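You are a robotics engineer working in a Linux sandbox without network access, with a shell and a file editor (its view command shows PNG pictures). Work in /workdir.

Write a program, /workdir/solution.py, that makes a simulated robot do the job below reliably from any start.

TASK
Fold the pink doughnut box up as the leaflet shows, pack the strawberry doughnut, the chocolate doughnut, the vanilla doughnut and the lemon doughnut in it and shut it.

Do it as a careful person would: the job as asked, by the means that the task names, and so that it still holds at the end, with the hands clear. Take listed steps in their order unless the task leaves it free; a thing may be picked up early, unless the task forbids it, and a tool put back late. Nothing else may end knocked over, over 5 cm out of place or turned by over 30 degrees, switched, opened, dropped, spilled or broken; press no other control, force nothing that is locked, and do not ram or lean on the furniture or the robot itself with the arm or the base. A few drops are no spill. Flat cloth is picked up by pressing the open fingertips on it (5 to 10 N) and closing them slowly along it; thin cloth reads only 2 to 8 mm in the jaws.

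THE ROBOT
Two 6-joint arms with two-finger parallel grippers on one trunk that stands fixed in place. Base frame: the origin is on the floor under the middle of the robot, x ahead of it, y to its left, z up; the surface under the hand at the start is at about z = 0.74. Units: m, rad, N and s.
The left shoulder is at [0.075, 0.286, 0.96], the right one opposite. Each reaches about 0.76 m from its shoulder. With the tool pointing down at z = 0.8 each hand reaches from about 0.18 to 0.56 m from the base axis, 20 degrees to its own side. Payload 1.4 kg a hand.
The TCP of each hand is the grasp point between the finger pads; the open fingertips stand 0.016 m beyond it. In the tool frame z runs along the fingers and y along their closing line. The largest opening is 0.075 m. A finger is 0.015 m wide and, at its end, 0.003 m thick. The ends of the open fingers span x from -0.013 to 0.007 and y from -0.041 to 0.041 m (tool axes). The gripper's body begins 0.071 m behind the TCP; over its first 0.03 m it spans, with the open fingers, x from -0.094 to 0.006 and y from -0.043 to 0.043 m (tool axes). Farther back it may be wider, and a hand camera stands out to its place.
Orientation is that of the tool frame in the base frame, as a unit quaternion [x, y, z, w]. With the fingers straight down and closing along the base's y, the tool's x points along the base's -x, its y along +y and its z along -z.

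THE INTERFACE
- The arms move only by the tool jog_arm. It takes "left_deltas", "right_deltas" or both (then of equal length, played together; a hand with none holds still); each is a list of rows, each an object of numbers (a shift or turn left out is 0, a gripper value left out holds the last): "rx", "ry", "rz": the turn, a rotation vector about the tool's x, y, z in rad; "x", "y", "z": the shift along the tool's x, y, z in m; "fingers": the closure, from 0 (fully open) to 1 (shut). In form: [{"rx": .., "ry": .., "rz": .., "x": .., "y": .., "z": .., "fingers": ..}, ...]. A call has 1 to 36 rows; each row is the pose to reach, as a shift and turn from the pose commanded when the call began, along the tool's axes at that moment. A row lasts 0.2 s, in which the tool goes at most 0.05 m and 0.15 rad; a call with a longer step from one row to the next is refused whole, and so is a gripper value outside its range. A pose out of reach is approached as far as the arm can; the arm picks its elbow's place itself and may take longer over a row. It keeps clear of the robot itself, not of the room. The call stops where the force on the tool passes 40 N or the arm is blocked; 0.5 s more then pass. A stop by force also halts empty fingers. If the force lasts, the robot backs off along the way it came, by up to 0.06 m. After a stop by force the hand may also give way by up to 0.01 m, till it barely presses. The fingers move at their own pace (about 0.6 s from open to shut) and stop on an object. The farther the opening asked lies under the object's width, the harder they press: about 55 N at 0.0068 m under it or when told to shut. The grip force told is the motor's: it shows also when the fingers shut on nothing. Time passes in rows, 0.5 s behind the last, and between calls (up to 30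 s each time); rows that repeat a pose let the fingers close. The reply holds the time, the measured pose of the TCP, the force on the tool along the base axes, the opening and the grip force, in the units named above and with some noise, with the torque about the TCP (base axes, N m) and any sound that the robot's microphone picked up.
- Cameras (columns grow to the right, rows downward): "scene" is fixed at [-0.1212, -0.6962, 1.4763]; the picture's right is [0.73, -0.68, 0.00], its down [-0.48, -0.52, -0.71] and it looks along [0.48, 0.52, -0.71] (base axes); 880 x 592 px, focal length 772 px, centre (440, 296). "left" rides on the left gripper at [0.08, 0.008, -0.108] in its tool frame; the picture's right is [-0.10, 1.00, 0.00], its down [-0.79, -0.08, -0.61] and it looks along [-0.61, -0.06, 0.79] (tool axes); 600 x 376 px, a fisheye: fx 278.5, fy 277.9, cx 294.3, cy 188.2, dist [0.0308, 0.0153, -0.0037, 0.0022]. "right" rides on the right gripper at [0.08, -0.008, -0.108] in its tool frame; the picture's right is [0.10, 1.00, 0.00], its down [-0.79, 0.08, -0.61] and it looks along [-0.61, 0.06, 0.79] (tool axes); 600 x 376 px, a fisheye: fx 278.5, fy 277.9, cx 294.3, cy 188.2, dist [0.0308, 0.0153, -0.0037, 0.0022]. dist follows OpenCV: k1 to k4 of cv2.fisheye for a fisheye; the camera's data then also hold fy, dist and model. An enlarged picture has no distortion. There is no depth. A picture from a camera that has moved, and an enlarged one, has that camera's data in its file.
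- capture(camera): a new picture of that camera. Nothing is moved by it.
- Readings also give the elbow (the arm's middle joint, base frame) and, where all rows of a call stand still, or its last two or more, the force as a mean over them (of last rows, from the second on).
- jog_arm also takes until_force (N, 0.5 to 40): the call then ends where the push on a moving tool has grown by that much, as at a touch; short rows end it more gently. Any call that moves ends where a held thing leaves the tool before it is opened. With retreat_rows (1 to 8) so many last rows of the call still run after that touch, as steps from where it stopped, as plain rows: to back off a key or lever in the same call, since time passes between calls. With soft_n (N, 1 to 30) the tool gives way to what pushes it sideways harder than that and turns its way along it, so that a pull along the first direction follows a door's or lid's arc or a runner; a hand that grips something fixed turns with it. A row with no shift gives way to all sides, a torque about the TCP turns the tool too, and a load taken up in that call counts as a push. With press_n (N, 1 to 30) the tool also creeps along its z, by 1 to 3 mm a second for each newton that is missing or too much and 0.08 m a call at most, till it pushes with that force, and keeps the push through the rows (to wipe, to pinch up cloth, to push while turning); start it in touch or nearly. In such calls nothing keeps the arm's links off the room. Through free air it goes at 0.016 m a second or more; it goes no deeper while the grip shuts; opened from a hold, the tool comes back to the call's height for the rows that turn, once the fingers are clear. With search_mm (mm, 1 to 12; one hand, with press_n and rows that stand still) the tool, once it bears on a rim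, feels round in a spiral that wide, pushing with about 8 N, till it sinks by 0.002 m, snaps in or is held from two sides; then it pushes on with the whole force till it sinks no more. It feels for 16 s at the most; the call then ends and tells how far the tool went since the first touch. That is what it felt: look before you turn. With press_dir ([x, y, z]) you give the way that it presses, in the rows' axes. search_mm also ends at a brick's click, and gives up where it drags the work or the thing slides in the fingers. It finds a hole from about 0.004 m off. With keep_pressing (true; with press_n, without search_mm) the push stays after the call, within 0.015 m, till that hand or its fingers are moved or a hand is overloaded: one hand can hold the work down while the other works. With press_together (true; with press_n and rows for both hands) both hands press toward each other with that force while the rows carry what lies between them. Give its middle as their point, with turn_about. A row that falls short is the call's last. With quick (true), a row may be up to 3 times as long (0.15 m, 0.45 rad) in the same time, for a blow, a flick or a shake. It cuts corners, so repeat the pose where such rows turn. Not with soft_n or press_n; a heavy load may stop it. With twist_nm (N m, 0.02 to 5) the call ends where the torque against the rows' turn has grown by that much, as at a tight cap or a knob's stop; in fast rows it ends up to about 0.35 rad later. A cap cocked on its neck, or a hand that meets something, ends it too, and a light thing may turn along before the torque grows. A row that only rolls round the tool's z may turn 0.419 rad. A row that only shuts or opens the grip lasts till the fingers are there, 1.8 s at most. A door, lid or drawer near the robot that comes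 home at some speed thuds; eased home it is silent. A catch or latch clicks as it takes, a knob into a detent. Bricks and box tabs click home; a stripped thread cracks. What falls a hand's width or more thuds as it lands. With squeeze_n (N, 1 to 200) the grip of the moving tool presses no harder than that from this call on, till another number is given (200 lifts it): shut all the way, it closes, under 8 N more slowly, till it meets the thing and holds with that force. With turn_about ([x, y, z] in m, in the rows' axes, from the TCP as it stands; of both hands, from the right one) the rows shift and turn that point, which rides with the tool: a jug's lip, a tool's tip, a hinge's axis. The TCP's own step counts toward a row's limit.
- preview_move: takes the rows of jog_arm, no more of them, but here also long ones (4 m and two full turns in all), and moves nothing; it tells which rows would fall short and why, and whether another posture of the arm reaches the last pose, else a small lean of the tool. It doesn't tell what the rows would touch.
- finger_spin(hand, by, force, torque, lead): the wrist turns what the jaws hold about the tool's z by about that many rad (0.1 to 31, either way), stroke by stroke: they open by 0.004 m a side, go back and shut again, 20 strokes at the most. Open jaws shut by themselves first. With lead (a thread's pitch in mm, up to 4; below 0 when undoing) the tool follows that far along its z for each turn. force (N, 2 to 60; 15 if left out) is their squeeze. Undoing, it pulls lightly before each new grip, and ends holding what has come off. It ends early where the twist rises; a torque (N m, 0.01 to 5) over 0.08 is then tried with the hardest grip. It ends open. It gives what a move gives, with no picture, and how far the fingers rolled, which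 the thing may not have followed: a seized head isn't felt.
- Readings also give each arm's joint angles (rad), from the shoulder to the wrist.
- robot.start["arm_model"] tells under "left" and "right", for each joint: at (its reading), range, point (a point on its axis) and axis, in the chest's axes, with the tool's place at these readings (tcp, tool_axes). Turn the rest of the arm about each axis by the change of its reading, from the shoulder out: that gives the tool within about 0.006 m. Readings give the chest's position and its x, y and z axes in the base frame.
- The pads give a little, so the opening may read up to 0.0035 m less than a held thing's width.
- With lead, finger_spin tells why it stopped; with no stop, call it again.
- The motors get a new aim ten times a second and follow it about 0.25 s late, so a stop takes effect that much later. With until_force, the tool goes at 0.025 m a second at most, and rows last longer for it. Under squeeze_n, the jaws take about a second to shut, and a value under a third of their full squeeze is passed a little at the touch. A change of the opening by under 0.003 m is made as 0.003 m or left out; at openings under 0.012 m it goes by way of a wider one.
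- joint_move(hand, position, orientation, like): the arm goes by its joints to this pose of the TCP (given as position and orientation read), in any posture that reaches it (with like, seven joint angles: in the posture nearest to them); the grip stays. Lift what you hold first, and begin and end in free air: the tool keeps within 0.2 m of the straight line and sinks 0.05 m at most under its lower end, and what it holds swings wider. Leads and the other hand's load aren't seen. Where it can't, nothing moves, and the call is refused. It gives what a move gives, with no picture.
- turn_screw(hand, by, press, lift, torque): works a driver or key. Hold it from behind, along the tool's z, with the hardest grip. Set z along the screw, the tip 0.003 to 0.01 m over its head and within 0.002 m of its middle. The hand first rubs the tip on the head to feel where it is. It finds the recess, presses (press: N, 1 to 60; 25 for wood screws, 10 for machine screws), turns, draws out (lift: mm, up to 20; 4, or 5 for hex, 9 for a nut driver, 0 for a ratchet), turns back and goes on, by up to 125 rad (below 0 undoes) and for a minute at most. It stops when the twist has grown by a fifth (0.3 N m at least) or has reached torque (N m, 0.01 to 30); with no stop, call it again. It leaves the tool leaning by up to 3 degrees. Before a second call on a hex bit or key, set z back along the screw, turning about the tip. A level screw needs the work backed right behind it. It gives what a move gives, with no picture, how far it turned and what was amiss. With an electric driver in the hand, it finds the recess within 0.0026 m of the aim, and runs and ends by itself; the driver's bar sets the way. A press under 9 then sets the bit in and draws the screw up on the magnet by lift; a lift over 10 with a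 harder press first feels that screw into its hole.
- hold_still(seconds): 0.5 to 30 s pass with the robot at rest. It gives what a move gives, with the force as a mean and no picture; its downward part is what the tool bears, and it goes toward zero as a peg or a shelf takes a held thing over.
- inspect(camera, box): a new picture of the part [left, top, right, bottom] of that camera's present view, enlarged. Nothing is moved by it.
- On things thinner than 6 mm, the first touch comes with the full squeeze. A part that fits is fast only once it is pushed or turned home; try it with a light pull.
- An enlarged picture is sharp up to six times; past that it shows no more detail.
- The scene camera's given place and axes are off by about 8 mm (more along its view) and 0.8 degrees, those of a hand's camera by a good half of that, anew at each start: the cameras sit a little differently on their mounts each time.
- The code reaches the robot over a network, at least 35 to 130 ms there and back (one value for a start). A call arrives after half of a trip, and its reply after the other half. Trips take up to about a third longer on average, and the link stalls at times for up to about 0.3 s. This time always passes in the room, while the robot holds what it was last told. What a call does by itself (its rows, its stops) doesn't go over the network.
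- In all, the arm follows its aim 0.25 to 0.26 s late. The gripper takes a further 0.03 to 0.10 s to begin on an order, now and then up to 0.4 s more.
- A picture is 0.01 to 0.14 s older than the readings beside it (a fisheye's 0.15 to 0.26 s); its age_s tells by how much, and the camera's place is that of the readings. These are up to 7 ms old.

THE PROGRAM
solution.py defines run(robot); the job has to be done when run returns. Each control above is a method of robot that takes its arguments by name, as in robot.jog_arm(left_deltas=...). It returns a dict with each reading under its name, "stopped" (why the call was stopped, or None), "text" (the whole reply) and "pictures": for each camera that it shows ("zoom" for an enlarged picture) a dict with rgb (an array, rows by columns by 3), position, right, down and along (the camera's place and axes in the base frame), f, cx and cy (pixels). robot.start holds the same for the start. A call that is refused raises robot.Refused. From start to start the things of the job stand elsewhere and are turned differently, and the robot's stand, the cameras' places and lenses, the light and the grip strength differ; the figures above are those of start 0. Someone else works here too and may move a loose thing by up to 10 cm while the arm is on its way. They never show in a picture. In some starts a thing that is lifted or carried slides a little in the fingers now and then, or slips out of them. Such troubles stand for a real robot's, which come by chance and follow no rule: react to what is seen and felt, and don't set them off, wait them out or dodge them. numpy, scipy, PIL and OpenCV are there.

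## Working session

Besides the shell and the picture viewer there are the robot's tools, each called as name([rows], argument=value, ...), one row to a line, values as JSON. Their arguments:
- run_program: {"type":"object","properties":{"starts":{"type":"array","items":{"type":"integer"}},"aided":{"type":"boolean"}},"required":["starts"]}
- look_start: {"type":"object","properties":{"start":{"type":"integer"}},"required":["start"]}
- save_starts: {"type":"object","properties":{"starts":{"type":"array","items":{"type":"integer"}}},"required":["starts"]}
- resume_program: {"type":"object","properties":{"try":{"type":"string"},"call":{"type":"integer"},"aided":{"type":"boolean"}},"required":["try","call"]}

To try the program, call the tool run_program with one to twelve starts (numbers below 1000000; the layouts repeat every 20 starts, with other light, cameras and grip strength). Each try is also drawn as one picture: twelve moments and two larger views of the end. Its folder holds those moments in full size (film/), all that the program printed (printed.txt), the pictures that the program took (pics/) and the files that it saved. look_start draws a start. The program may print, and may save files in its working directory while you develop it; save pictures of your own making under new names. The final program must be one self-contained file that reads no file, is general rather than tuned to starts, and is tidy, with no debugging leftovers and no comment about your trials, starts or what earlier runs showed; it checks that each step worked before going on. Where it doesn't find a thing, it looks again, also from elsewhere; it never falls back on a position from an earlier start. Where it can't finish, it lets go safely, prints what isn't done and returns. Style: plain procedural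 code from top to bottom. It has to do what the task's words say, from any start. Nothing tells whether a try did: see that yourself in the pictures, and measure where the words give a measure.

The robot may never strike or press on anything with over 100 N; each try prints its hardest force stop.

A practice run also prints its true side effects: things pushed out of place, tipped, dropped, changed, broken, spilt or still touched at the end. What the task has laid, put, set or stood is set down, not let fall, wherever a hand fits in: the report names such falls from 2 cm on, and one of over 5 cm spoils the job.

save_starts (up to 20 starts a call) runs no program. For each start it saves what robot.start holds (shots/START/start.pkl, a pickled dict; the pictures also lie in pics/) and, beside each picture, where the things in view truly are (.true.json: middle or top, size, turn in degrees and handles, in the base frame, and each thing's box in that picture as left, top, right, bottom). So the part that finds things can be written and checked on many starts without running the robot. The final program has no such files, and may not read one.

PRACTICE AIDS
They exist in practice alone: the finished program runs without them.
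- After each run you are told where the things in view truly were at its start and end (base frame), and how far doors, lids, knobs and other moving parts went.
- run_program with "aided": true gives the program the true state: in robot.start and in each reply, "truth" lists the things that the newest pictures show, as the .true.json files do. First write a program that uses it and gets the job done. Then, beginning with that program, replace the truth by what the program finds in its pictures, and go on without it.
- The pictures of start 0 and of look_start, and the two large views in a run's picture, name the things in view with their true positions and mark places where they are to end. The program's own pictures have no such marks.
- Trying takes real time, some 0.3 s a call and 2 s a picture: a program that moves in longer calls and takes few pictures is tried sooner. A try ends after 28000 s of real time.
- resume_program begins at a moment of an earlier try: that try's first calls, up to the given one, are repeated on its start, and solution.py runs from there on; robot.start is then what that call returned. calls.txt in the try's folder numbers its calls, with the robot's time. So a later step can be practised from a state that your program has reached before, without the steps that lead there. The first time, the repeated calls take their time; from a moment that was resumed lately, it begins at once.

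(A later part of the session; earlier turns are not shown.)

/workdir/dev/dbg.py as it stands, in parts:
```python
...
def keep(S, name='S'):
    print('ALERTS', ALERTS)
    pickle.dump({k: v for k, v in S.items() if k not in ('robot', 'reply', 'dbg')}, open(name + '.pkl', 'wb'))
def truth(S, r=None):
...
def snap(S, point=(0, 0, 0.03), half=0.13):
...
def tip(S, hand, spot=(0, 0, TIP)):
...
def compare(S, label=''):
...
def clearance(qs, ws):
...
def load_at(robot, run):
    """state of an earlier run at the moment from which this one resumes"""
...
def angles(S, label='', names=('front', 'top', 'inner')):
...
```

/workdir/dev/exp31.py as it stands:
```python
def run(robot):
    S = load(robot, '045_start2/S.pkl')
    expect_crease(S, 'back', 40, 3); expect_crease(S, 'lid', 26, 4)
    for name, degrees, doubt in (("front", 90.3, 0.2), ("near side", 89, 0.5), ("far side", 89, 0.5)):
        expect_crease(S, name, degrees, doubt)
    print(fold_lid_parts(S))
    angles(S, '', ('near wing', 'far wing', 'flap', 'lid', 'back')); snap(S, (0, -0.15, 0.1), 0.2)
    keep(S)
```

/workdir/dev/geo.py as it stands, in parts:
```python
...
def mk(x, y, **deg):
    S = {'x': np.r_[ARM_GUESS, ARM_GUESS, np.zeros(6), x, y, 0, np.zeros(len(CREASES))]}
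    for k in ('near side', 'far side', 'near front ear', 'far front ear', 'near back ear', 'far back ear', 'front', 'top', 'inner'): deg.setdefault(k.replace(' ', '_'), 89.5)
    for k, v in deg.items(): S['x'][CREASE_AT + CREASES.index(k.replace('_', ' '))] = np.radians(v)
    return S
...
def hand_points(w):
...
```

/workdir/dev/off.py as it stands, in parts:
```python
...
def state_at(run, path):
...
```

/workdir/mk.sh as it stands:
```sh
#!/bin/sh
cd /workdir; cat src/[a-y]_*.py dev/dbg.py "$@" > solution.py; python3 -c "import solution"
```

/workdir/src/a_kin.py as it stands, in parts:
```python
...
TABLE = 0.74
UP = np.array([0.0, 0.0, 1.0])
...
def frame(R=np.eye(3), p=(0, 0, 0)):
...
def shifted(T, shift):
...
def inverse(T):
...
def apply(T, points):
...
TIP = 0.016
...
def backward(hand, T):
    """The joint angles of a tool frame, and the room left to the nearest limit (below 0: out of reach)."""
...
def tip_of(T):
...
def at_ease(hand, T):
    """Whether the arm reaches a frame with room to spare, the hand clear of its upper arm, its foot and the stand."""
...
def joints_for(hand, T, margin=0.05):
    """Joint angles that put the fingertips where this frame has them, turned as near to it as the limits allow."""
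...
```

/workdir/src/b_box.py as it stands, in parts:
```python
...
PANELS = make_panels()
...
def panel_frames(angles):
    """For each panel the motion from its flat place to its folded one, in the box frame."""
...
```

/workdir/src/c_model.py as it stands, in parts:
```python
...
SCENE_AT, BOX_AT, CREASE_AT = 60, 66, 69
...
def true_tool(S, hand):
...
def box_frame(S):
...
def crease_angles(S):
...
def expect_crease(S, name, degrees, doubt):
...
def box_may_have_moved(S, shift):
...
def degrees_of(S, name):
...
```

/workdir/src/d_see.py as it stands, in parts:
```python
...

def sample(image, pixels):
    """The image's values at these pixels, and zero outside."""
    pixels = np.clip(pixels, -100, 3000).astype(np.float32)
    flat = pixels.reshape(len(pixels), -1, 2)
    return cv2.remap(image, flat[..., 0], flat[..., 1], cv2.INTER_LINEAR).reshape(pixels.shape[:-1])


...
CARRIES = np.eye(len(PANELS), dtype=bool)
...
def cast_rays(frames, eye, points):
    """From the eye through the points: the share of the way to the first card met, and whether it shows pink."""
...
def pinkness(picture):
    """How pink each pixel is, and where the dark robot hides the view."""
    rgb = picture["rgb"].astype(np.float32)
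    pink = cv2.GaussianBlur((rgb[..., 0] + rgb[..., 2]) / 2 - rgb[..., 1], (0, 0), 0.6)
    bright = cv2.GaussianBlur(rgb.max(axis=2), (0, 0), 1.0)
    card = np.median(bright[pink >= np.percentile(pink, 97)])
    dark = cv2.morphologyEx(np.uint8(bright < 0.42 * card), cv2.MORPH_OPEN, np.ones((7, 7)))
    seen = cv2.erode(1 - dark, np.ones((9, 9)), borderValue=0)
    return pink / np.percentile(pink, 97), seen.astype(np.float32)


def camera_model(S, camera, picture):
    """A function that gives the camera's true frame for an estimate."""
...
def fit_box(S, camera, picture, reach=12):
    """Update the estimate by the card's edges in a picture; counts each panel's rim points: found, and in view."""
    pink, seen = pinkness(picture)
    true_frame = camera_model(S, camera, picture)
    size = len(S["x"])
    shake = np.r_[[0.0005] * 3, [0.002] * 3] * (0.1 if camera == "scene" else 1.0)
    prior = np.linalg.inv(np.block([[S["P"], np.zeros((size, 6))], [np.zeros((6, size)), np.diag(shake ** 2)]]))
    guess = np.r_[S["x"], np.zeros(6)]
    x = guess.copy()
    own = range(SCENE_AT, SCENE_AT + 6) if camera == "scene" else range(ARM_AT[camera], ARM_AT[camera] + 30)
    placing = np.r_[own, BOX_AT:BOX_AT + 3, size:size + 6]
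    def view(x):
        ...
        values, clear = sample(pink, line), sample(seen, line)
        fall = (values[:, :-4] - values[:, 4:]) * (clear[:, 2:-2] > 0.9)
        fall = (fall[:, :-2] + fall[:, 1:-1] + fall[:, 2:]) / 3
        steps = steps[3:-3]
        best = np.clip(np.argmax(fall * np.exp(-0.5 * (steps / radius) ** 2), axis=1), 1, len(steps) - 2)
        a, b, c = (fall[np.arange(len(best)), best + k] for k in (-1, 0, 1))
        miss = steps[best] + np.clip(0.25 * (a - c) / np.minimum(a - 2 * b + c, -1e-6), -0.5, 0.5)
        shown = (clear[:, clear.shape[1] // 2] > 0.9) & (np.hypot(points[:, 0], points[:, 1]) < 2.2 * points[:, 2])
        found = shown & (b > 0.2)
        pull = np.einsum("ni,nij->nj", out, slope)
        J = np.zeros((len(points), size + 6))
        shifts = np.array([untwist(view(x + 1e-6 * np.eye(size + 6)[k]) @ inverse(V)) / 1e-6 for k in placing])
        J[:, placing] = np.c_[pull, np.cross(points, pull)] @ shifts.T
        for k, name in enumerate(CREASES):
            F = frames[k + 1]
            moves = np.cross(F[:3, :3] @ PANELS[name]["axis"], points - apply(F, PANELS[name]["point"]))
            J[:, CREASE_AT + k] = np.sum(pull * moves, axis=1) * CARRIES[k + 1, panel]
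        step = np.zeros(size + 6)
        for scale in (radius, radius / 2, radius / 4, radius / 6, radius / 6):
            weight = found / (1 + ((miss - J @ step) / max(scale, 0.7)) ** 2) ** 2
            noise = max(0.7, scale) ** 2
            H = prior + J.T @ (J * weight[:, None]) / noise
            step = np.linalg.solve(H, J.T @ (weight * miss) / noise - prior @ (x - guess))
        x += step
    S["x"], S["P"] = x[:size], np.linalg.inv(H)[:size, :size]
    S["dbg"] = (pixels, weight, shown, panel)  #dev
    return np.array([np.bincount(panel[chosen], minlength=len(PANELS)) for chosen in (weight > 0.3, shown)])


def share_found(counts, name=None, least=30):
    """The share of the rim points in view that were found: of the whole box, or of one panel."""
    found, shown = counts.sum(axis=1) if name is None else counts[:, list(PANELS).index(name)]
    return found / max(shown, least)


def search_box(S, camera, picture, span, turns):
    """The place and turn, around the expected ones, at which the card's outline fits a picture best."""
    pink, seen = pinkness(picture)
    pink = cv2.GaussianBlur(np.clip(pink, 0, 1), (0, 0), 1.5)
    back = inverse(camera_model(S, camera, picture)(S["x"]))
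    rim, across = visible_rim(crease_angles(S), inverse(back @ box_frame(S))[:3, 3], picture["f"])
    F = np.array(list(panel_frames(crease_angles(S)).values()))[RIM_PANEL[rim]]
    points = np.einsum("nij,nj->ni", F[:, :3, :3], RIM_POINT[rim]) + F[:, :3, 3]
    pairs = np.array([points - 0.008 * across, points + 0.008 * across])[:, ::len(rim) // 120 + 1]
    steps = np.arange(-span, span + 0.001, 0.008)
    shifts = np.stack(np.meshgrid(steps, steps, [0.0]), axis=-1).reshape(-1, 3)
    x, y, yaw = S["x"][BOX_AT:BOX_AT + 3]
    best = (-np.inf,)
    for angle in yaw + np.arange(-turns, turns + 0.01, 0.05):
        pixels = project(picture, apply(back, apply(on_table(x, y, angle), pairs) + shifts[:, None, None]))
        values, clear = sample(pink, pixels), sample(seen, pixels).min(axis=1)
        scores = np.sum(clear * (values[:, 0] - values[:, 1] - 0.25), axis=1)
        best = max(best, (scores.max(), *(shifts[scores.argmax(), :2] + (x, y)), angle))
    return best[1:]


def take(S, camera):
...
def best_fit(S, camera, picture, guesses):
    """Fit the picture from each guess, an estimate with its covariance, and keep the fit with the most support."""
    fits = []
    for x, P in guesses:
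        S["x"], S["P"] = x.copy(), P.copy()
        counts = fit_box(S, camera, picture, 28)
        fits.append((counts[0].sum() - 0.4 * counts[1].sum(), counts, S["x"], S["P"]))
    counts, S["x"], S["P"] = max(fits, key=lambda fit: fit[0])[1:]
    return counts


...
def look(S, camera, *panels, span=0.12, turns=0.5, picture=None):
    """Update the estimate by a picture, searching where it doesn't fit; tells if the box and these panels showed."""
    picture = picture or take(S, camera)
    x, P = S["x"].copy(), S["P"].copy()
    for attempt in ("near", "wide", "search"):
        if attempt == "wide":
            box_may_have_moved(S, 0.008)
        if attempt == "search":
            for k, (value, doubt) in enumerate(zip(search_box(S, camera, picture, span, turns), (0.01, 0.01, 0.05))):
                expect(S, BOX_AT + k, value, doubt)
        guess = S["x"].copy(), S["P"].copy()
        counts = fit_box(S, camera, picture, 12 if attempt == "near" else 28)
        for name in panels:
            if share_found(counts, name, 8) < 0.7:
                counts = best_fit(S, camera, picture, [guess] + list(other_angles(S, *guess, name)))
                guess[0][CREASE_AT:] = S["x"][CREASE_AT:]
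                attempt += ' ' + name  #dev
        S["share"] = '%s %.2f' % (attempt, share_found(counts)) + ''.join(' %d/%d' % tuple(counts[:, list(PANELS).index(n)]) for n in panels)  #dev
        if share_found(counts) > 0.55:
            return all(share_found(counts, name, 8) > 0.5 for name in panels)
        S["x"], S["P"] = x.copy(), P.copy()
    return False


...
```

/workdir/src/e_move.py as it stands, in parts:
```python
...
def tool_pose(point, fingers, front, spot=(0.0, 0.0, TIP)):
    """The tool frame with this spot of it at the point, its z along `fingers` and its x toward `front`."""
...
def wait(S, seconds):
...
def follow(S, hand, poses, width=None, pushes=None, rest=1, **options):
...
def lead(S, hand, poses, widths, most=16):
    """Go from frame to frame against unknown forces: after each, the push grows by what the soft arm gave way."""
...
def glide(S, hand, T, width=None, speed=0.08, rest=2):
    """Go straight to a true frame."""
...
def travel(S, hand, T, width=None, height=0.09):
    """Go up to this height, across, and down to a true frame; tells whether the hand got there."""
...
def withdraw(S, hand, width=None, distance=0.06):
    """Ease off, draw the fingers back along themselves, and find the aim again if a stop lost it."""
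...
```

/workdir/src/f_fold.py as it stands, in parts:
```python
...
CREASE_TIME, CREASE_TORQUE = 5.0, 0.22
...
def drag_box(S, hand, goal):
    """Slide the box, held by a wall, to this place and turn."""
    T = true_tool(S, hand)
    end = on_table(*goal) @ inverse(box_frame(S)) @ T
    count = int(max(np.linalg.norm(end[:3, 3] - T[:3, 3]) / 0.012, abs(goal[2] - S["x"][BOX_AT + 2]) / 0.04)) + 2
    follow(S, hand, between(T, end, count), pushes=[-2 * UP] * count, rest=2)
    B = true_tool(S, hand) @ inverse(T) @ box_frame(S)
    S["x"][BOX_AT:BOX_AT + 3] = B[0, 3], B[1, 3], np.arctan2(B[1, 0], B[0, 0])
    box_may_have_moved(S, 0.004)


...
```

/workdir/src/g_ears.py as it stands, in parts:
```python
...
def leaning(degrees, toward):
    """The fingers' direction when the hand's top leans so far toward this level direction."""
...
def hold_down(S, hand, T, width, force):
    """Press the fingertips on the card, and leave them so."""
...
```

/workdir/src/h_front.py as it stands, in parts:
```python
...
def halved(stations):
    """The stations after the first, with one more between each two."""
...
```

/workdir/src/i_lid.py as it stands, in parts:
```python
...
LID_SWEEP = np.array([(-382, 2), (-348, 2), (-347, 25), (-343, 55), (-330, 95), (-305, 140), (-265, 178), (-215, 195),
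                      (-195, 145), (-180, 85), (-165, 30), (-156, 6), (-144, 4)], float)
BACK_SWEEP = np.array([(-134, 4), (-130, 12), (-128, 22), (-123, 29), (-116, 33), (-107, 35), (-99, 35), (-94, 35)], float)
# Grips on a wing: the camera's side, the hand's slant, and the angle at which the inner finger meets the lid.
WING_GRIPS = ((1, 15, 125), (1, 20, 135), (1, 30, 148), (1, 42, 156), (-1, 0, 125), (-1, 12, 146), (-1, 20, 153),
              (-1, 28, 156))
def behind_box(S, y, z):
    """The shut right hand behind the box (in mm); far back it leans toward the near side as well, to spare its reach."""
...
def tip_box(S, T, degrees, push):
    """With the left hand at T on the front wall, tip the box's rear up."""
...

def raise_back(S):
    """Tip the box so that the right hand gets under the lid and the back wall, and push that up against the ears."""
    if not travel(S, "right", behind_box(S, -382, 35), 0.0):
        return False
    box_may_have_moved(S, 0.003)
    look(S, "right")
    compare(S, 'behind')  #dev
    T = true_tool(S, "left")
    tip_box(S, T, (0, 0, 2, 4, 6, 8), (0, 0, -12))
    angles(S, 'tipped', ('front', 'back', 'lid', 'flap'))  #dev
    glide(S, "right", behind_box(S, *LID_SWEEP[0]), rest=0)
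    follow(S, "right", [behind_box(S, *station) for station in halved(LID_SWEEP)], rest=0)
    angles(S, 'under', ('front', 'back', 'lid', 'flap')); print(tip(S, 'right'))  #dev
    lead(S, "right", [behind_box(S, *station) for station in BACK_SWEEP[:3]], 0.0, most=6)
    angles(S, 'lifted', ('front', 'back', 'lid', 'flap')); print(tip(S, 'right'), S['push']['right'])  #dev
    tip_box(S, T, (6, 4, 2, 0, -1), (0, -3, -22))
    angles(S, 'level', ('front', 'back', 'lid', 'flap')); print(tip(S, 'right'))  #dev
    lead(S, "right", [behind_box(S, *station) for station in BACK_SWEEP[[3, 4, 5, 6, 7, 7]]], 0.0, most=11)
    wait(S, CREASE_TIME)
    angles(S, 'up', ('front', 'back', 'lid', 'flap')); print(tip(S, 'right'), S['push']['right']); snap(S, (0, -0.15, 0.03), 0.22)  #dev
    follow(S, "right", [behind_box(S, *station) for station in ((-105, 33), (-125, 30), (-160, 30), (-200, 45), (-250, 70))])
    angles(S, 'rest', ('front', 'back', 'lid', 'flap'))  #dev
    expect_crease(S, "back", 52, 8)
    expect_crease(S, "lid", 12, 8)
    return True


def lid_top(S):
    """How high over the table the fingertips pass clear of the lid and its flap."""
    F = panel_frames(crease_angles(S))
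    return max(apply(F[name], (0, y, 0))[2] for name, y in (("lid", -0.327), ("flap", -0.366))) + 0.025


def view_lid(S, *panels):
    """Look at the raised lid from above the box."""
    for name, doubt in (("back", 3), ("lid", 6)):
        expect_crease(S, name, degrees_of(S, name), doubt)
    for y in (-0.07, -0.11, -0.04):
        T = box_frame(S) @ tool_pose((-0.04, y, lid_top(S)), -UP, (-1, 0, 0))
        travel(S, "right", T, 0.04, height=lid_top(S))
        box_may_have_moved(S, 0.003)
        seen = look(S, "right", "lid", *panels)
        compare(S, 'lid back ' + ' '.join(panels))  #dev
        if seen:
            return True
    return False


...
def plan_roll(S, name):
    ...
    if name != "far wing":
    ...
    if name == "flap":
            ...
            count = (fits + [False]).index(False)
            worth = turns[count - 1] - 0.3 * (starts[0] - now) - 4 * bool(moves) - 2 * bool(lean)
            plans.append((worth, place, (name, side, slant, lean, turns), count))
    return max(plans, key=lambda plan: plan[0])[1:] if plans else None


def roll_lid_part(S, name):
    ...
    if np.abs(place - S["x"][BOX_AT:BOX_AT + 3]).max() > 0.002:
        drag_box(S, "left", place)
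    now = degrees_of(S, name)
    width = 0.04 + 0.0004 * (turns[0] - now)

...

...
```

View /tmp/m.png

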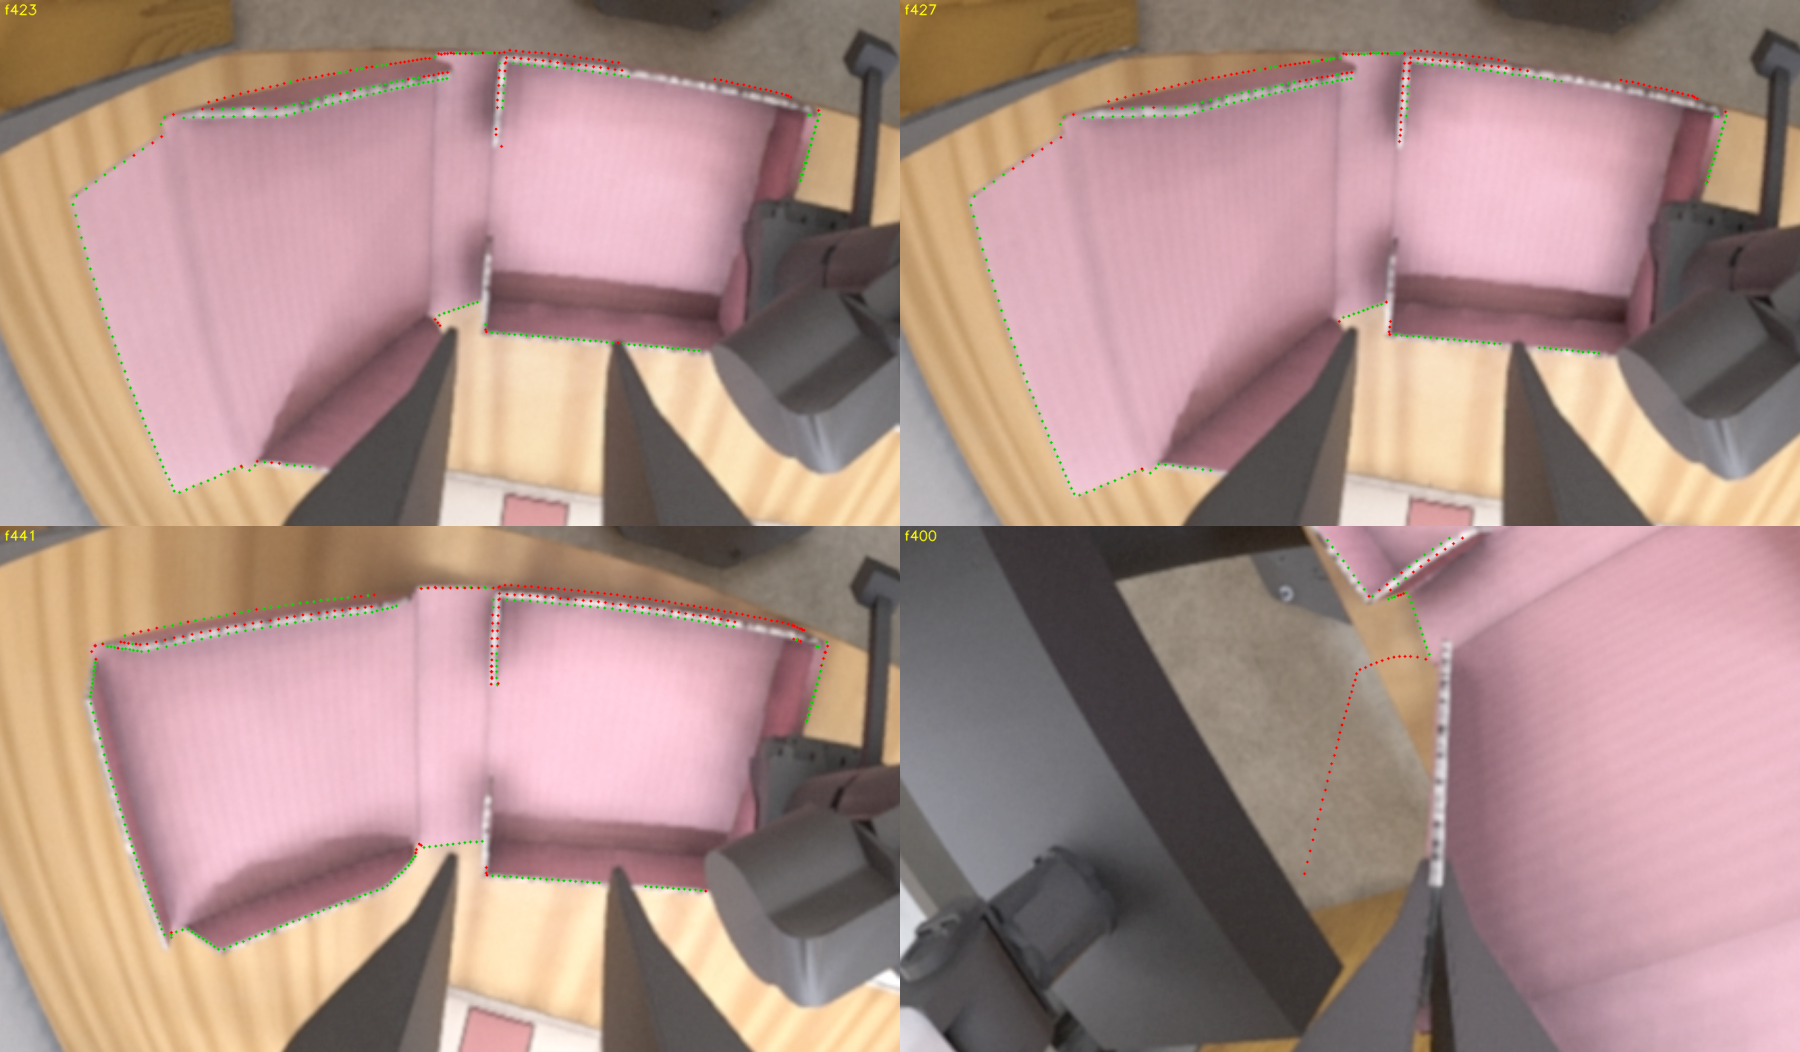

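```bash
cd /workdir; sed -i 's|    S\["dbg"\] = (pixels, weight, shown, panel)  #dev|    S["dbg"] = (pixels, weight, shown, panel); S["dbg2"] = (b, miss, out)  #dev|' src/d_see.py; sed -i "s/('robot', 'reply', 'dbg')/('robot', 'reply', 'dbg', 'dbg2')/" dev/dbg.py; ./mk.sh dev/exp31.py; cat > a.py <<'E'
from dev.off import *
np.set_printoptions(precision=2)
n,tr=441,dict(near_wing=90,back=19,lid=21,flap=81)
S,p=state_at('048_start2','runs/048_start2/pics/%d_right.png'%n)
for k,v in tr.items(): expect_crease(S,k.replace('_',' '),v,5)
box_may_have_moved(S,0.003)
c=fit_box(S,'right',p,12)
px,w,shown,panel=S['dbg']; b,miss,out=S['dbg2']
rgb=p['rgb'].astype(np.float32); pink,seen=pinkness(p)
for name in ('near side','near wing','back','near back ear','far side','flap'):
    i=np.flatnonzero(shown&(panel==list(PANELS).index(name)))
    for k in i[::max(1,len(i)//6)]:
        line=px[k]+np.arange(-4,4.1,1)[:,None]*out[k]
        print(name[:9].ljust(9), px[k].round(), 'w%.1f b%.2f m%.1f'%(w[k],b[k],miss[k]), (10*sample(pink,line)).round().astype(int), [int(sample(rgb[...,j].copy(),line[2:3])[0]) for j in range(3)])
E
python3 a.py
```

```text
near side [414.  47.] w0.0 b0.16 m0.2 [2 3 3 3 2 1 0 0 0] [105, 73, 67]
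near side [363.  42.] w0.0 b0.04 m-1.3 [2 2 2 2 2 3 4 6 7] [99, 70, 63]
near side [331.  40.] w1.0 b0.31 m0.0 [9 8 8 7 5 4 3 3 4] [177, 127, 144]
near side [295.  34.] w0.0 b0.08 m-1.4 [3 3 3 3 2 3 4 6 7] [102, 70, 65]
near side [292.  29.] w0.0 b0.12 m0.2 [2 3 3 3 3 2 2 1 1] [101, 68, 62]
near side [352.  36.] w0.0 b0.16 m-0.1 [2 3 4 3 3 2 1 1 1] [114, 79, 75]
near side [407.  45.] w0.0 b0.14 m0.2 [2 3 3 3 2 2 1 1 0] [107, 74, 69]
near wing [224.  38.] w0.3 b0.32 m-0.6 [9 9 8 7 5 4 3 4 4] [199, 147, 163]
near wing [190.  44.] w1.0 b0.32 m-0.0 [8 8 8 7 5 3 2 3 4] [186, 138, 154]
near wing [155.  49.] w1.0 b0.33 m-0.0 [8 8 7 6 5 3 2 3 4] [175, 128, 143]
near wing [117.  57.] w1.0 b0.33 m0.1 [8 8 8 7 5 3 2 3 4] [172, 124, 139]
near wing [92. 59.] w0.4 b0.27 m-0.5 [8 7 6 5 4 3 3 4 4] [153, 110, 120]
near wing [142.  42.] w0.4 b0.27 m-0.5 [5 6 5 4 2 1 1 0 0] [135, 84, 76]
near wing [204.  34.] w0.0 b0.19 m-0.8 [4 4 4 3 2 1 1 1 1] [112, 68, 59]
back      [237. 154.] w0.8 b0.41 m0.2 [9 9 8 7 5 3 1 0 0] [232, 177, 189]
back      [254. 152.] w1.0 b0.40 m0.0 [10  9  9  7  5  3  2  1  1] [226, 169, 185]
back      [270.  73.] w0.1 b0.28 m-1.3 [9 8 7 6 5 4 6 8 9] [198, 152, 167]
back      [263.  29.] w0.2 b0.34 m0.8 [8 8 8 7 6 4 2 1 1] [188, 136, 149]
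back      [253.  29.] w0.1 b0.36 m0.9 [9 9 8 8 6 4 3 2 1] [216, 160, 174]
back      [243.  29.] w0.1 b0.38 m1.1 [ 9 10  9  8  7  5  3  2  1] [229, 170, 188]
near back [270.  35.] w0.9 b0.25 m0.1 [7 7 7 6 5 3 2 2 3] [143, 99, 108]
near back [270.  42.] w0.2 b0.23 m-0.8 [7 6 6 4 3 2 2 3 4] [126, 89, 99]
near back [270.  50.] w0.1 b0.23 m-0.9 [7 6 6 4 3 2 2 3 5] [131, 94, 103]
near back [270.  57.] w0.1 b0.27 m-1.1 [7 7 6 4 3 3 3 5 6] [146, 108, 119]
near back [270.  64.] w0.1 b0.28 m-1.2 [8 7 6 5 3 3 4 6 7] [163, 123, 136]
near back [270.  70.] w0.0 b0.27 m-1.4 [8 8 7 5 4 4 5 7 9] [185, 143, 157]
near back [272.  76.] w0.3 b0.28 m0.6 [10 10 10 10  9  7  6  6  6] [241, 178, 198]
far side  [267. 168.] w0.0 b0.12 m0.4 [3 3 3 3 2 2 1 1 1] [133, 107, 109]
far side  [282. 169.] w1.0 b0.37 m0.1 [ 8  7  7  6  4  2  0 -1 -1] [133, 83, 90]
far side  [296. 170.] w0.9 b0.41 m0.2 [ 9  9  8  6  4  2  1 -1 -1] [156, 99, 107]
far side  [310. 171.] w0.8 b0.37 m-0.3 [9 9 8 6 4 3 2 1 1] [160, 103, 112]
far side  [344. 173.] w0.7 b0.40 m0.3 [ 9  9  8  6  4  2  0 -1 -2] [152, 94, 102]
far side  [357. 174.] w0.9 b0.35 m0.1 [8 8 8 6 5 3 1 1 0] [143, 87, 94]
far side  [370. 175.] w0.4 b0.35 m0.5 [ 7  7  6  5  4  2  0 -1 -2] [124, 75, 80]
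flap      [115. 198.] w0.8 b0.30 m0.2 [3 4 5 5 3 2 1 0 0] [155, 109, 109]
flap      [78. 71.] w0.8 b0.28 m-0.2 [6 6 6 5 3 2 1 0 0] [118, 78, 85]
flap      [78. 89.] w0.9 b0.36 m-0.2 [8 8 7 6 4 2 1 0 0] [142, 89, 98]
flap      [ 85. 117.] w0.9 b0.39 m-0.2 [9 9 8 7 5 3 1 1 0] [150, 92, 102]
flap      [ 93. 143.] w1.0 b0.37 m-0.1 [8 8 8 7 5 3 1 0 0] [147, 90, 100]
flap      [101. 167.] w0.6 b0.39 m0.4 [8 9 8 7 5 3 2 1 0] [151, 91, 100]
flap      [109. 188.] w1.0 b0.34 m0.1 [7 7 7 6 4 3 1 0 0] [131, 80, 89]
```

```bash
cd /workdir; python3 - <<'E'
s=open('src/d_see.py').read()
s=s.replace('''def sample(image, pixels):''','''def rays(picture, pixels):
    """The directions of these pixels in the camera's frame."""
    focal = picture["f"], picture.get("fy", picture["f"])
    flat = (pixels + 0.5 - (picture["cx"], picture["cy"])) / focal
    r = np.linalg.norm(flat, axis=-1, keepdims=True) + 1e-12
    t = np.arctan(r)
    if picture.get("model") == "fisheye":
        for _ in range(5):
            t = r / np.polyval(np.r_[picture["dist"][::-1], 1.0], t ** 2)
    return np.concatenate([np.sin(t) * flat / r, np.cos(t)], axis=-1)


def sample(image, pixels):''')
s=s.replace('''    """How pink each pixel is, and where the dark robot hides the view."""''','''    """How pink each pixel is, where the dark robot doesn't hide the view, and how bright each pixel is."""''')
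s=s.replace('''    return pink / np.percentile(pink, 97), seen.astype(np.float32)''','''    return pink / np.percentile(pink, 97), seen.astype(np.float32), bright / card''')
s=s.replace('pink, seen = pinkness(picture)','pink, seen, _ = pinkness(picture)')
s=s.replace('''        found = shown & (b > 0.2)
''','''        inside = values[np.arange(len(best)), np.maximum(best - 1, 0)]
        found = shown & (inside > 0.2) & (b > 0.09 + 0.12 * inside)
''')
s=s.replace('''    return np.array([np.bincount(panel[chosen], minlength=len(PANELS)) for chosen in (weight > 0.3, shown)])''','''    found &= np.abs(miss - J @ step) < 1.4
    S["dbg"] = (pixels, found, shown, panel)  #dev
    return np.array([np.bincount(panel[chosen], minlength=len(PANELS)) for chosen in (found, shown)])''')
s=s.replace('''    S["dbg"] = (pixels, weight, shown, panel); S["dbg2"] = (b, miss, out)  #dev\n''','')
old=s[s.index('def share_found'):s.index('def search_box')]
s=s.replace(old,'''def share_found(counts, name="floor", least=30):
    """The share of the rim points in view that were found, on a panel and all that it carries."""
    found, shown = counts @ CARRIES[list(PANELS).index(name)]
    return found / max(shown, least)


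def agreement(S, camera, picture):
    """How much of what the estimate expects to be pink is so, less how much of it isn't."""
    pink, seen, bright = (image[::3, ::3].ravel() for image in pinkness(picture))
    rows, columns = picture["rgb"].shape[:2]
    pixels = np.stack(np.meshgrid(np.arange(0, columns, 3), np.arange(0, rows, 3)), axis=-1).reshape(-1, 2)
    V = inverse(box_frame(S)) @ camera_model(S, camera, picture)(S["x"])
    expected = cast_rays(panel_frames(crease_angles(S)), V[:3, 3], apply(V, rays(picture, pixels)))[1]
    return np.sum(expected * seen * np.clip(pink / np.maximum(bright, 0.3) - 0.55, -0.25, 0.25))


''')
s=s.replace('''keep the fit with the most support."""''','''keep the fit that agrees best."""''')
s=s.replace('''fits.append((counts[0].sum() - 0.4 * counts[1].sum(), counts, S["x"], S["P"]))''','''fits.append((agreement(S, camera, picture), counts, S["x"], S["P"]))''')
s=s.replace("""tuple(counts[:, list(PANELS).index(n)])""","""tuple(counts @ CARRIES[list(PANELS).index(n)])""")
open('src/d_see.py','w').write(s)
E
./mk.sh dev/exp31.py; cat > a.py <<'E'
from dev.off import *
for n,tr,names in ((342+4,dict(),('lid','far wing')),(404,dict(near_wing=78),('lid','near wing')),(423,dict(near_wing=90),('lid','near wing')),(423,dict(near_wing=20),('lid','near wing')),(427,dict(near_wing=130),('lid','near wing')),(441,dict(near_wing=90,back=40,lid=21,flap=81),('lid','flap')),(441,dict(near_wing=90,back=40,lid=21,flap=20),('lid','flap')),(475,dict(near_wing=90,back=40,lid=21,flap=81),('lid','flap')),(362,dict(),('lid','far wing'))):
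    S,p=state_at('048_start2','runs/048_start2/pics/%d_right.png'%n); t=time.time()
    for k,v in {'back':40,'lid':25,**tr}.items(): expect_crease(S,k.replace('_',' '),v,8)
    box_may_have_moved(S,0.003)
    r=look(S,'right',*names,picture=p)
    print(n, r, S['share'], {k:round(degrees_of(S,k)) for k in ('back','lid','flap','near wing','far wing')}, '%.1fs'%(time.time()-t))
E
python3 a.py
```

```text
346 True near 0.88 84/86 12/12 {'back': 42, 'lid': 24, 'flap': 3, 'near wing': 3, 'far wing': 0} 0.2s
404 True near near wing 0.79 115/163 57/99 {'back': 44, 'lid': 22, 'flap': 1, 'near wing': 79, 'far wing': 92} 2.9s
423 True near 0.89 172/184 104/111 {'back': 44, 'lid': 21, 'flap': 1, 'near wing': 91, 'far wing': 92} 0.2s
423 True near near wing 0.89 172/184 103/111 {'back': 44, 'lid': 21, 'flap': 1, 'near wing': 91, 'far wing': 92} 3.0s
427 True near 0.86 105/112 40/42 {'back': 44, 'lid': 21, 'flap': 0, 'near wing': 146, 'far wing': 92} 0.2s
441 True near 0.87 212/214 46/46 {'back': 19, 'lid': 21, 'flap': 82, 'near wing': 91, 'far wing': 92} 0.2s
441 True near flap 0.87 212/214 46/46 {'back': 19, 'lid': 21, 'flap': 82, 'near wing': 91, 'far wing': 92} 3.0s
475 True near lid 0.90 168/195 53/53 {'back': 7, 'lid': 19, 'flap': 82, 'near wing': 92, 'far wing': 92} 4.9s
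362 True near 0.78 74/74 6/6 {'back': 42, 'lid': 25, 'flap': 2, 'near wing': 0, 'far wing': 78} 0.2s
```

```bash
cd /workdir; cat > src/k_shut.py <<'E'


# ---------------------------------------------------------------- shutting the lid

EDGE_SLANT, EDGE_END = np.radians(44), np.array([-0.01, 0.0, TIP])


def edge_pose(S, point, degrees, facing):
    """The fingers' slanted edges, their end at this point of the box, rising at an angle from the way to the back."""
    a = np.radians(degrees)
    along, normal = np.array([0, -np.cos(a), np.sin(a)]), facing * np.array([0, np.sin(a), np.cos(a)])
    return box_frame(S) @ tool_pose(point, np.sin(EDGE_SLANT) * normal - np.cos(EDGE_SLANT) * along, -normal, EDGE_END)


def lid_pusher(S, back, degrees, overlap, gap=0.0):
    """The right fingers' edges on the lid's crease, with the back wall so far up, their ends so far below it."""
    crease = apply(panel_frames({"back": np.radians(back)})["back"], PANELS["lid"]["point"])
    a = np.radians(degrees)
    point = crease - overlap * np.array([0, -np.cos(a), np.sin(a)]) - (gap + 0.002) * np.array([0, np.sin(a), np.cos(a)])
    return edge_pose(S, point, degrees, 1)


def backstop_pose(S):
    return box_frame(S) @ tool_pose((-0.02, 0.103, 0.0), leaning(18, (0, 1)), (-1, 0, 0))


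def tuck_pose(S, y, z=0.057):
    return edge_pose(S, (0.0, y, z), 100, -1)
E
./mk.sh dev/exp31.py; cat > a.py <<'E'
from dev.geo import *
for x,y,yaw in ((0.35,-0.13,0),(0.35,-0.205,0),(0.37,-0.13,10),(0.35,-0.13,-10)):
    S=mk(x,y,back=40,lid=26); S['x'][BOX_AT+2]=np.radians(yaw)
    print(x,y,yaw, 'left room', [round(backward('left',T)[1],2) for T in (backstop_pose(S),tuck_pose(S,0.12),tuck_pose(S,0.084))], at_ease('left',backstop_pose(S)))
    out=[]
    for b,psi,o,g in ((38,95,0.014,0.06),(38,95,0.014,0),(90,95,0.025,0),(90,130,0.025,0),(90,155,0.025,0),(90,166,0.025,0),(90,173,0.025,0),(90,182,0.025,0)):
        T=lid_pusher(S,b,psi,o,g); q,room=backward('right',T)
        cl=[1000*clearance({'left':joints_for('left',L),'right':q},{'left':w,'right':0.05})[0] for L,w in ((backstop_pose(S),0),(tuck_pose(S,0.084),0.05))]
        out.append('%d: %.2f z%.0f %.0f/%.0f'%(psi,room,1000*(apply(T,hand_points(0.05))[:,2].min()-TABLE),*cl))
    print('   ',' | '.join(out))
E
python3 a.py; sed -n 434,442p runs/048_start2/calls.txt
```

```text
0.35 -0.13 0 left room [np.float64(1.1), np.float64(0.77), np.float64(0.82)] True
    95: -0.00 z13 264/274 | 95: 0.23 z8 204/214 | 95: 0.39 z15 167/178 | 130: 0.73 z31 117/131 | 155: 0.78 z41 76/92 | 166: 0.65 z45 42/62 | 173: 0.56 z48 22/40 | 182: 0.42 z48 4/6
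0.35 -0.205 0 left room [np.float64(0.91), np.float64(0.87), np.float64(0.92)] True
    95: -0.23 z13 225/249 | 95: -0.06 z8 204/214 | 95: 0.07 z15 167/178 | 130: 0.48 z31 117/131 | 155: 0.73 z41 79/92 | 166: 0.85 z45 51/62 | 173: 0.79 z48 33/41 | 182: 0.68 z48 9/18
0.37 -0.13 10 left room [np.float64(1.12), np.float64(0.69), np.float64(0.8)] True
    95: -0.11 z13 263/274 | 95: 0.06 z8 204/214 | 95: 0.19 z15 167/178 | 130: 0.53 z31 117/131 | 155: 0.75 z41 79/92 | 166: 0.73 z45 53/62 | 173: 0.66 z48 34/41 | 182: 0.54 z48 9/18
0.35 -0.13 -10 left room [np.float64(0.96), np.float64(0.65), np.float64(0.69)] True
    95: 0.14 z13 264/274 | 95: 0.43 z8 204/214 | 95: 0.60 z15 167/178 | 130: 0.77 z31 117/131 | 155: 0.73 z41 67/92 | 166: 0.57 z45 31/59 | 173: 0.46 z48 10/32 | 182: 0.30 z48 -7/-4
```

```bash
cd /workdir; python3 - <<'E'
s=open('src/i_lid.py').read()
old=s[s.index('def raise_back'):s.index('def lid_top')]
new='''def raise_back(S):
    """Tip the box so that the right hand gets under the lid and the back wall, and push that up against the ears."""
    way = LID_SWEEP
    if degrees_of(S, "back") + degrees_of(S, "lid") > 25:
        behind = 1000 * apply(panel_frames(crease_angles(S))["lid"], PANELS["flap"]["point"])[1] - 45
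        way = np.r_[[(behind, 30), ((behind - 156) / 2, 20)], LID_SWEEP[-2:]]
    if not travel(S, "right", behind_box(S, way[0, 0], 35), 0.0, height=lid_top(S) + 0.04):
        return False
    box_may_have_moved(S, 0.003)
    fit_box(S, "right", take(S, "right"), 8)
    compare(S, 'behind')  #dev
    T = true_tool(S, "left")
    tip_box(S, T, (0, 0, 2, 4, 6, 8), (0, 0, -12))
    angles(S, 'tipped', ('front', 'back', 'lid', 'flap'))  #dev
    glide(S, "right", behind_box(S, *way[0]), rest=0)
    follow(S, "right", [behind_box(S, *station) for station in halved(way)], rest=0)
    angles(S, 'under', ('front', 'back', 'lid', 'flap')); print(tip(S, 'right'))  #dev
    lead(S, "right", [behind_box(S, *station) for station in BACK_SWEEP[:3]], 0.0, most=6)
    tip_box(S, T, (6, 4, 2, 0, -1), (0, -3, -22))
    angles(S, 'level', ('front', 'back', 'lid', 'flap')); print(tip(S, 'right'))  #dev
    lead(S, "right", [behind_box(S, *station) for station in BACK_SWEEP[[3, 4, 5, 6, 7, 7]]], 0.0, most=11)
    wait(S, CREASE_TIME)
    angles(S, 'up', ('front', 'back', 'lid', 'flap')); print(tip(S, 'right'), S['push']['right']); snap(S, (0, -0.15, 0.03), 0.22)  #dev
    follow(S, "right", [behind_box(S, *station) for station in halved(LID_LEAVE)])
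    angles(S, 'rest', ('front', 'back', 'lid', 'flap'))  #dev
    expect_crease(S, "back", 40, 8)
    expect_crease(S, "lid", 26, 8)
    return True


'''
s=s.replace(old,new)
s=s.replace("(-99, 35), (-94, 35)], float)\n","(-99, 35), (-94, 35)], float)\nLID_LEAVE = np.array([(-94, 35), (-115, 32), (-160, 30), (-220, 50), (-285, 80)], float)\n")
s=s.replace('''for name, doubt in (("back", 3), ("lid", 6)):''','''for name, doubt in (("back", 8), ("lid", 8), ("flap", 4)):''')
s=s.replace('for y in (-0.07, -0.11, -0.04):','for x, y in ((-0.05, -0.08), (-0.08, -0.12), (-0.02, -0.05)):').replace('tool_pose((-0.04, y, lid_top(S))','tool_pose((x, y, lid_top(S))')
s=s.replace('''            worth = turns[count - 1] - 0.3 * (starts[0] - now) - 4 * bool(moves) - 2 * bool(lean)
''','''            last = turns[count - 1]
            worth = last if name == "flap" or last > 148 else 0.8 * min(last, 108) + 0.2 * last
            worth -= 0.3 * (starts[0] - now) + 4 * bool(moves) + 10 * abs(place[2]) + 2 * bool(lean)
''')
s=s.replace('''        drag_box(S, "left", place)
''','''        drag_box(S, "left", place)
        view_lid(S)
''')
open('src/i_lid.py','w').write(s)
s=open('src/f_fold.py').read()
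s=s.replace('''pushes=[-2 * UP] * count, rest=2)
''','''pushes=[-3 * UP] * count, rest=4)
''')
open('src/f_fold.py','w').write(s)
E
cat >> src/k_shut.py <<'E'


def shut_lid(S):
    """Push the back wall up and the lid down against the left hand as a stop; that hand then tucks the flap in."""
    N = ('back', 'lid', 'flap', 'near wing', 'far wing')  #dev
    travel(S, "left", shifted(backstop_pose(S), (0, 0.01, 0.075)), 0.0)
    box_may_have_moved(S, 0.003)
    look(S, "left")
    compare(S, 'stop')  #dev
    hold_down(S, "left", backstop_pose(S), 0.0, 15)
    view_lid(S)
    back, ahead = degrees_of(S, "back"), box_frame(S)[:3, 1]
    behind = apply(panel_frames(crease_angles(S))["lid"], PANELS["flap"]["point"])[1] - 0.055
    if not travel(S, "right", edge_pose(S, (0, behind, 0.035), 106, 1), 0.05, height=lid_top(S)):
        return False
    glide(S, "right", lid_pusher(S, back, 106, 0.014, 0.005), rest=0)
    angles(S, 'behind', N); print(tip(S, 'right'), tip(S, 'left'))  #dev
    shares = np.r_[np.linspace(0, 1, 7)[1:], 1, 1]
    lead(S, "right", [lid_pusher(S, back + share * (90 - back), 106, 0.014 + 0.011 * share, -0.006 * share)
                      for share in shares], 0.05, most=8)
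    angles(S, 'up', N); print(tip(S, 'right', EDGE_END), tip(S, 'left'), S['push']['right']); snap(S, (0, -0.05, 0.05), 0.2)  #dev
    crease = apply(panel_frames({"back": np.pi / 2})["back"], PANELS["lid"]["point"])
    T = lid_pusher(S, 90, 106, 0.025)
    gone = (tip_of(true_tool(S, "right")) - tip_of(T)) @ ahead
    print('gone', gone)  #dev

    def push_lid(turns):
        pushes = [6 * ahead - np.interp(d, (106, 150), (2, 10)) * UP for d in turns]
        return follow(S, "right", [shifted(lid_pusher(S, 90, d, 0.025), gone * ahead) for d in turns], pushes=pushes)

    for a, b in ((106, 125), (125, 138), (138, 150), (150, 162)):
        push_lid(np.linspace(a, b, 5)[1:])
        angles(S, b, N); print(tip(S, 'right', EDGE_END))  #dev
    snap(S, (0, 0, 0.05), 0.15)  #dev
    withdraw(S, "left", distance=0.03)
    travel(S, "left", tuck_pose(S, 0.135, 0.062), 0.05, height=0.06)
    for name, degrees, doubt in (("back", 88, 1.5), ("lid", 74, 6)):
        expect_crease(S, name, degrees, doubt)
    box_may_have_moved(S, 0.004)
    look(S, "left", "lid")
    compare(S, 'lid flap back')  #dev
    glide(S, "left", tuck_pose(S, 0.105), rest=0)
    lead(S, "left", [tuck_pose(S, y) for y in (0.096, 0.088, 0.083, 0.083)], 0.05, most=4)
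    angles(S, 'tucked', N); print(tip(S, 'left', EDGE_END), S['push']['left']); take(S, 'left')  #dev
    push_lid(np.linspace(162, 175, 6)[1:])
    angles(S, 'in', N); print(tip(S, 'right', EDGE_END)); take(S, 'left')  #dev
    glide(S, "left", tuck_pose(S, 0.16, 0.07))
    push_lid(np.linspace(175, 187, 5)[1:])
    wait(S, CREASE_TIME)
    angles(S, 'down', N); print(tip(S, 'right', EDGE_END)); take(S, 'left'); snap(S, (0, 0, 0.05), 0.15)  #dev
    T = true_tool(S, "right")
    follow(S, "right", [T] + [shifted(T, z * UP) for z in (0.005, 0.02, 0.05, 0.08)], pushes=[-3 * UP] + [0 * UP] * 4)
    wait(S, 3)
    angles(S, 'free', N); take(S, 'left')  #dev
    return True
E
cat > dev/exp32.py <<'E'
def run(robot):
    S = load_at(robot, '048_start2')
    for k, v in (('near wing', 90), ('back', 19), ('lid', 21), ('flap', 81)): expect_crease(S, k, v, 4)
    view_lid(S)
    drag_box(S, 'left', (0.345, S['x'][BOX_AT + 1], -0.17))
    view_lid(S)
    raise_back(S)
    view_lid(S)
    withdraw(S, 'left', np.array([0.012, 0.02, 0.024, 0.024, 0.024]), 0.08)
    angles(S, 'let go', ('front', 'top', 'inner', 'near side', 'back', 'lid'))
    keep(S, 'S1'); print('CALLS', S['reply']['time'])
    shut_lid(S)
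    travel(S, 'right', tool_pose((0.3, -0.4, 0.95), -UP, (-1, -0.3, 0)))
    angles(S, 'end', ('front', 'top', 'inner', 'near side', 'back', 'lid', 'flap')); snap(S, (0, 0, 0.03), 0.13)
    keep(S)
E
./mk.sh dev/exp32.py; grep -n -E "76[0-9]\.[0-9] s" runs/048_start2/calls.txt
```

```text
379:379 762.9 s jog_arm
380:380 764.9 s jog_arm
381:381 768.0 s jog_arm
382:382 768.1 s capture
```

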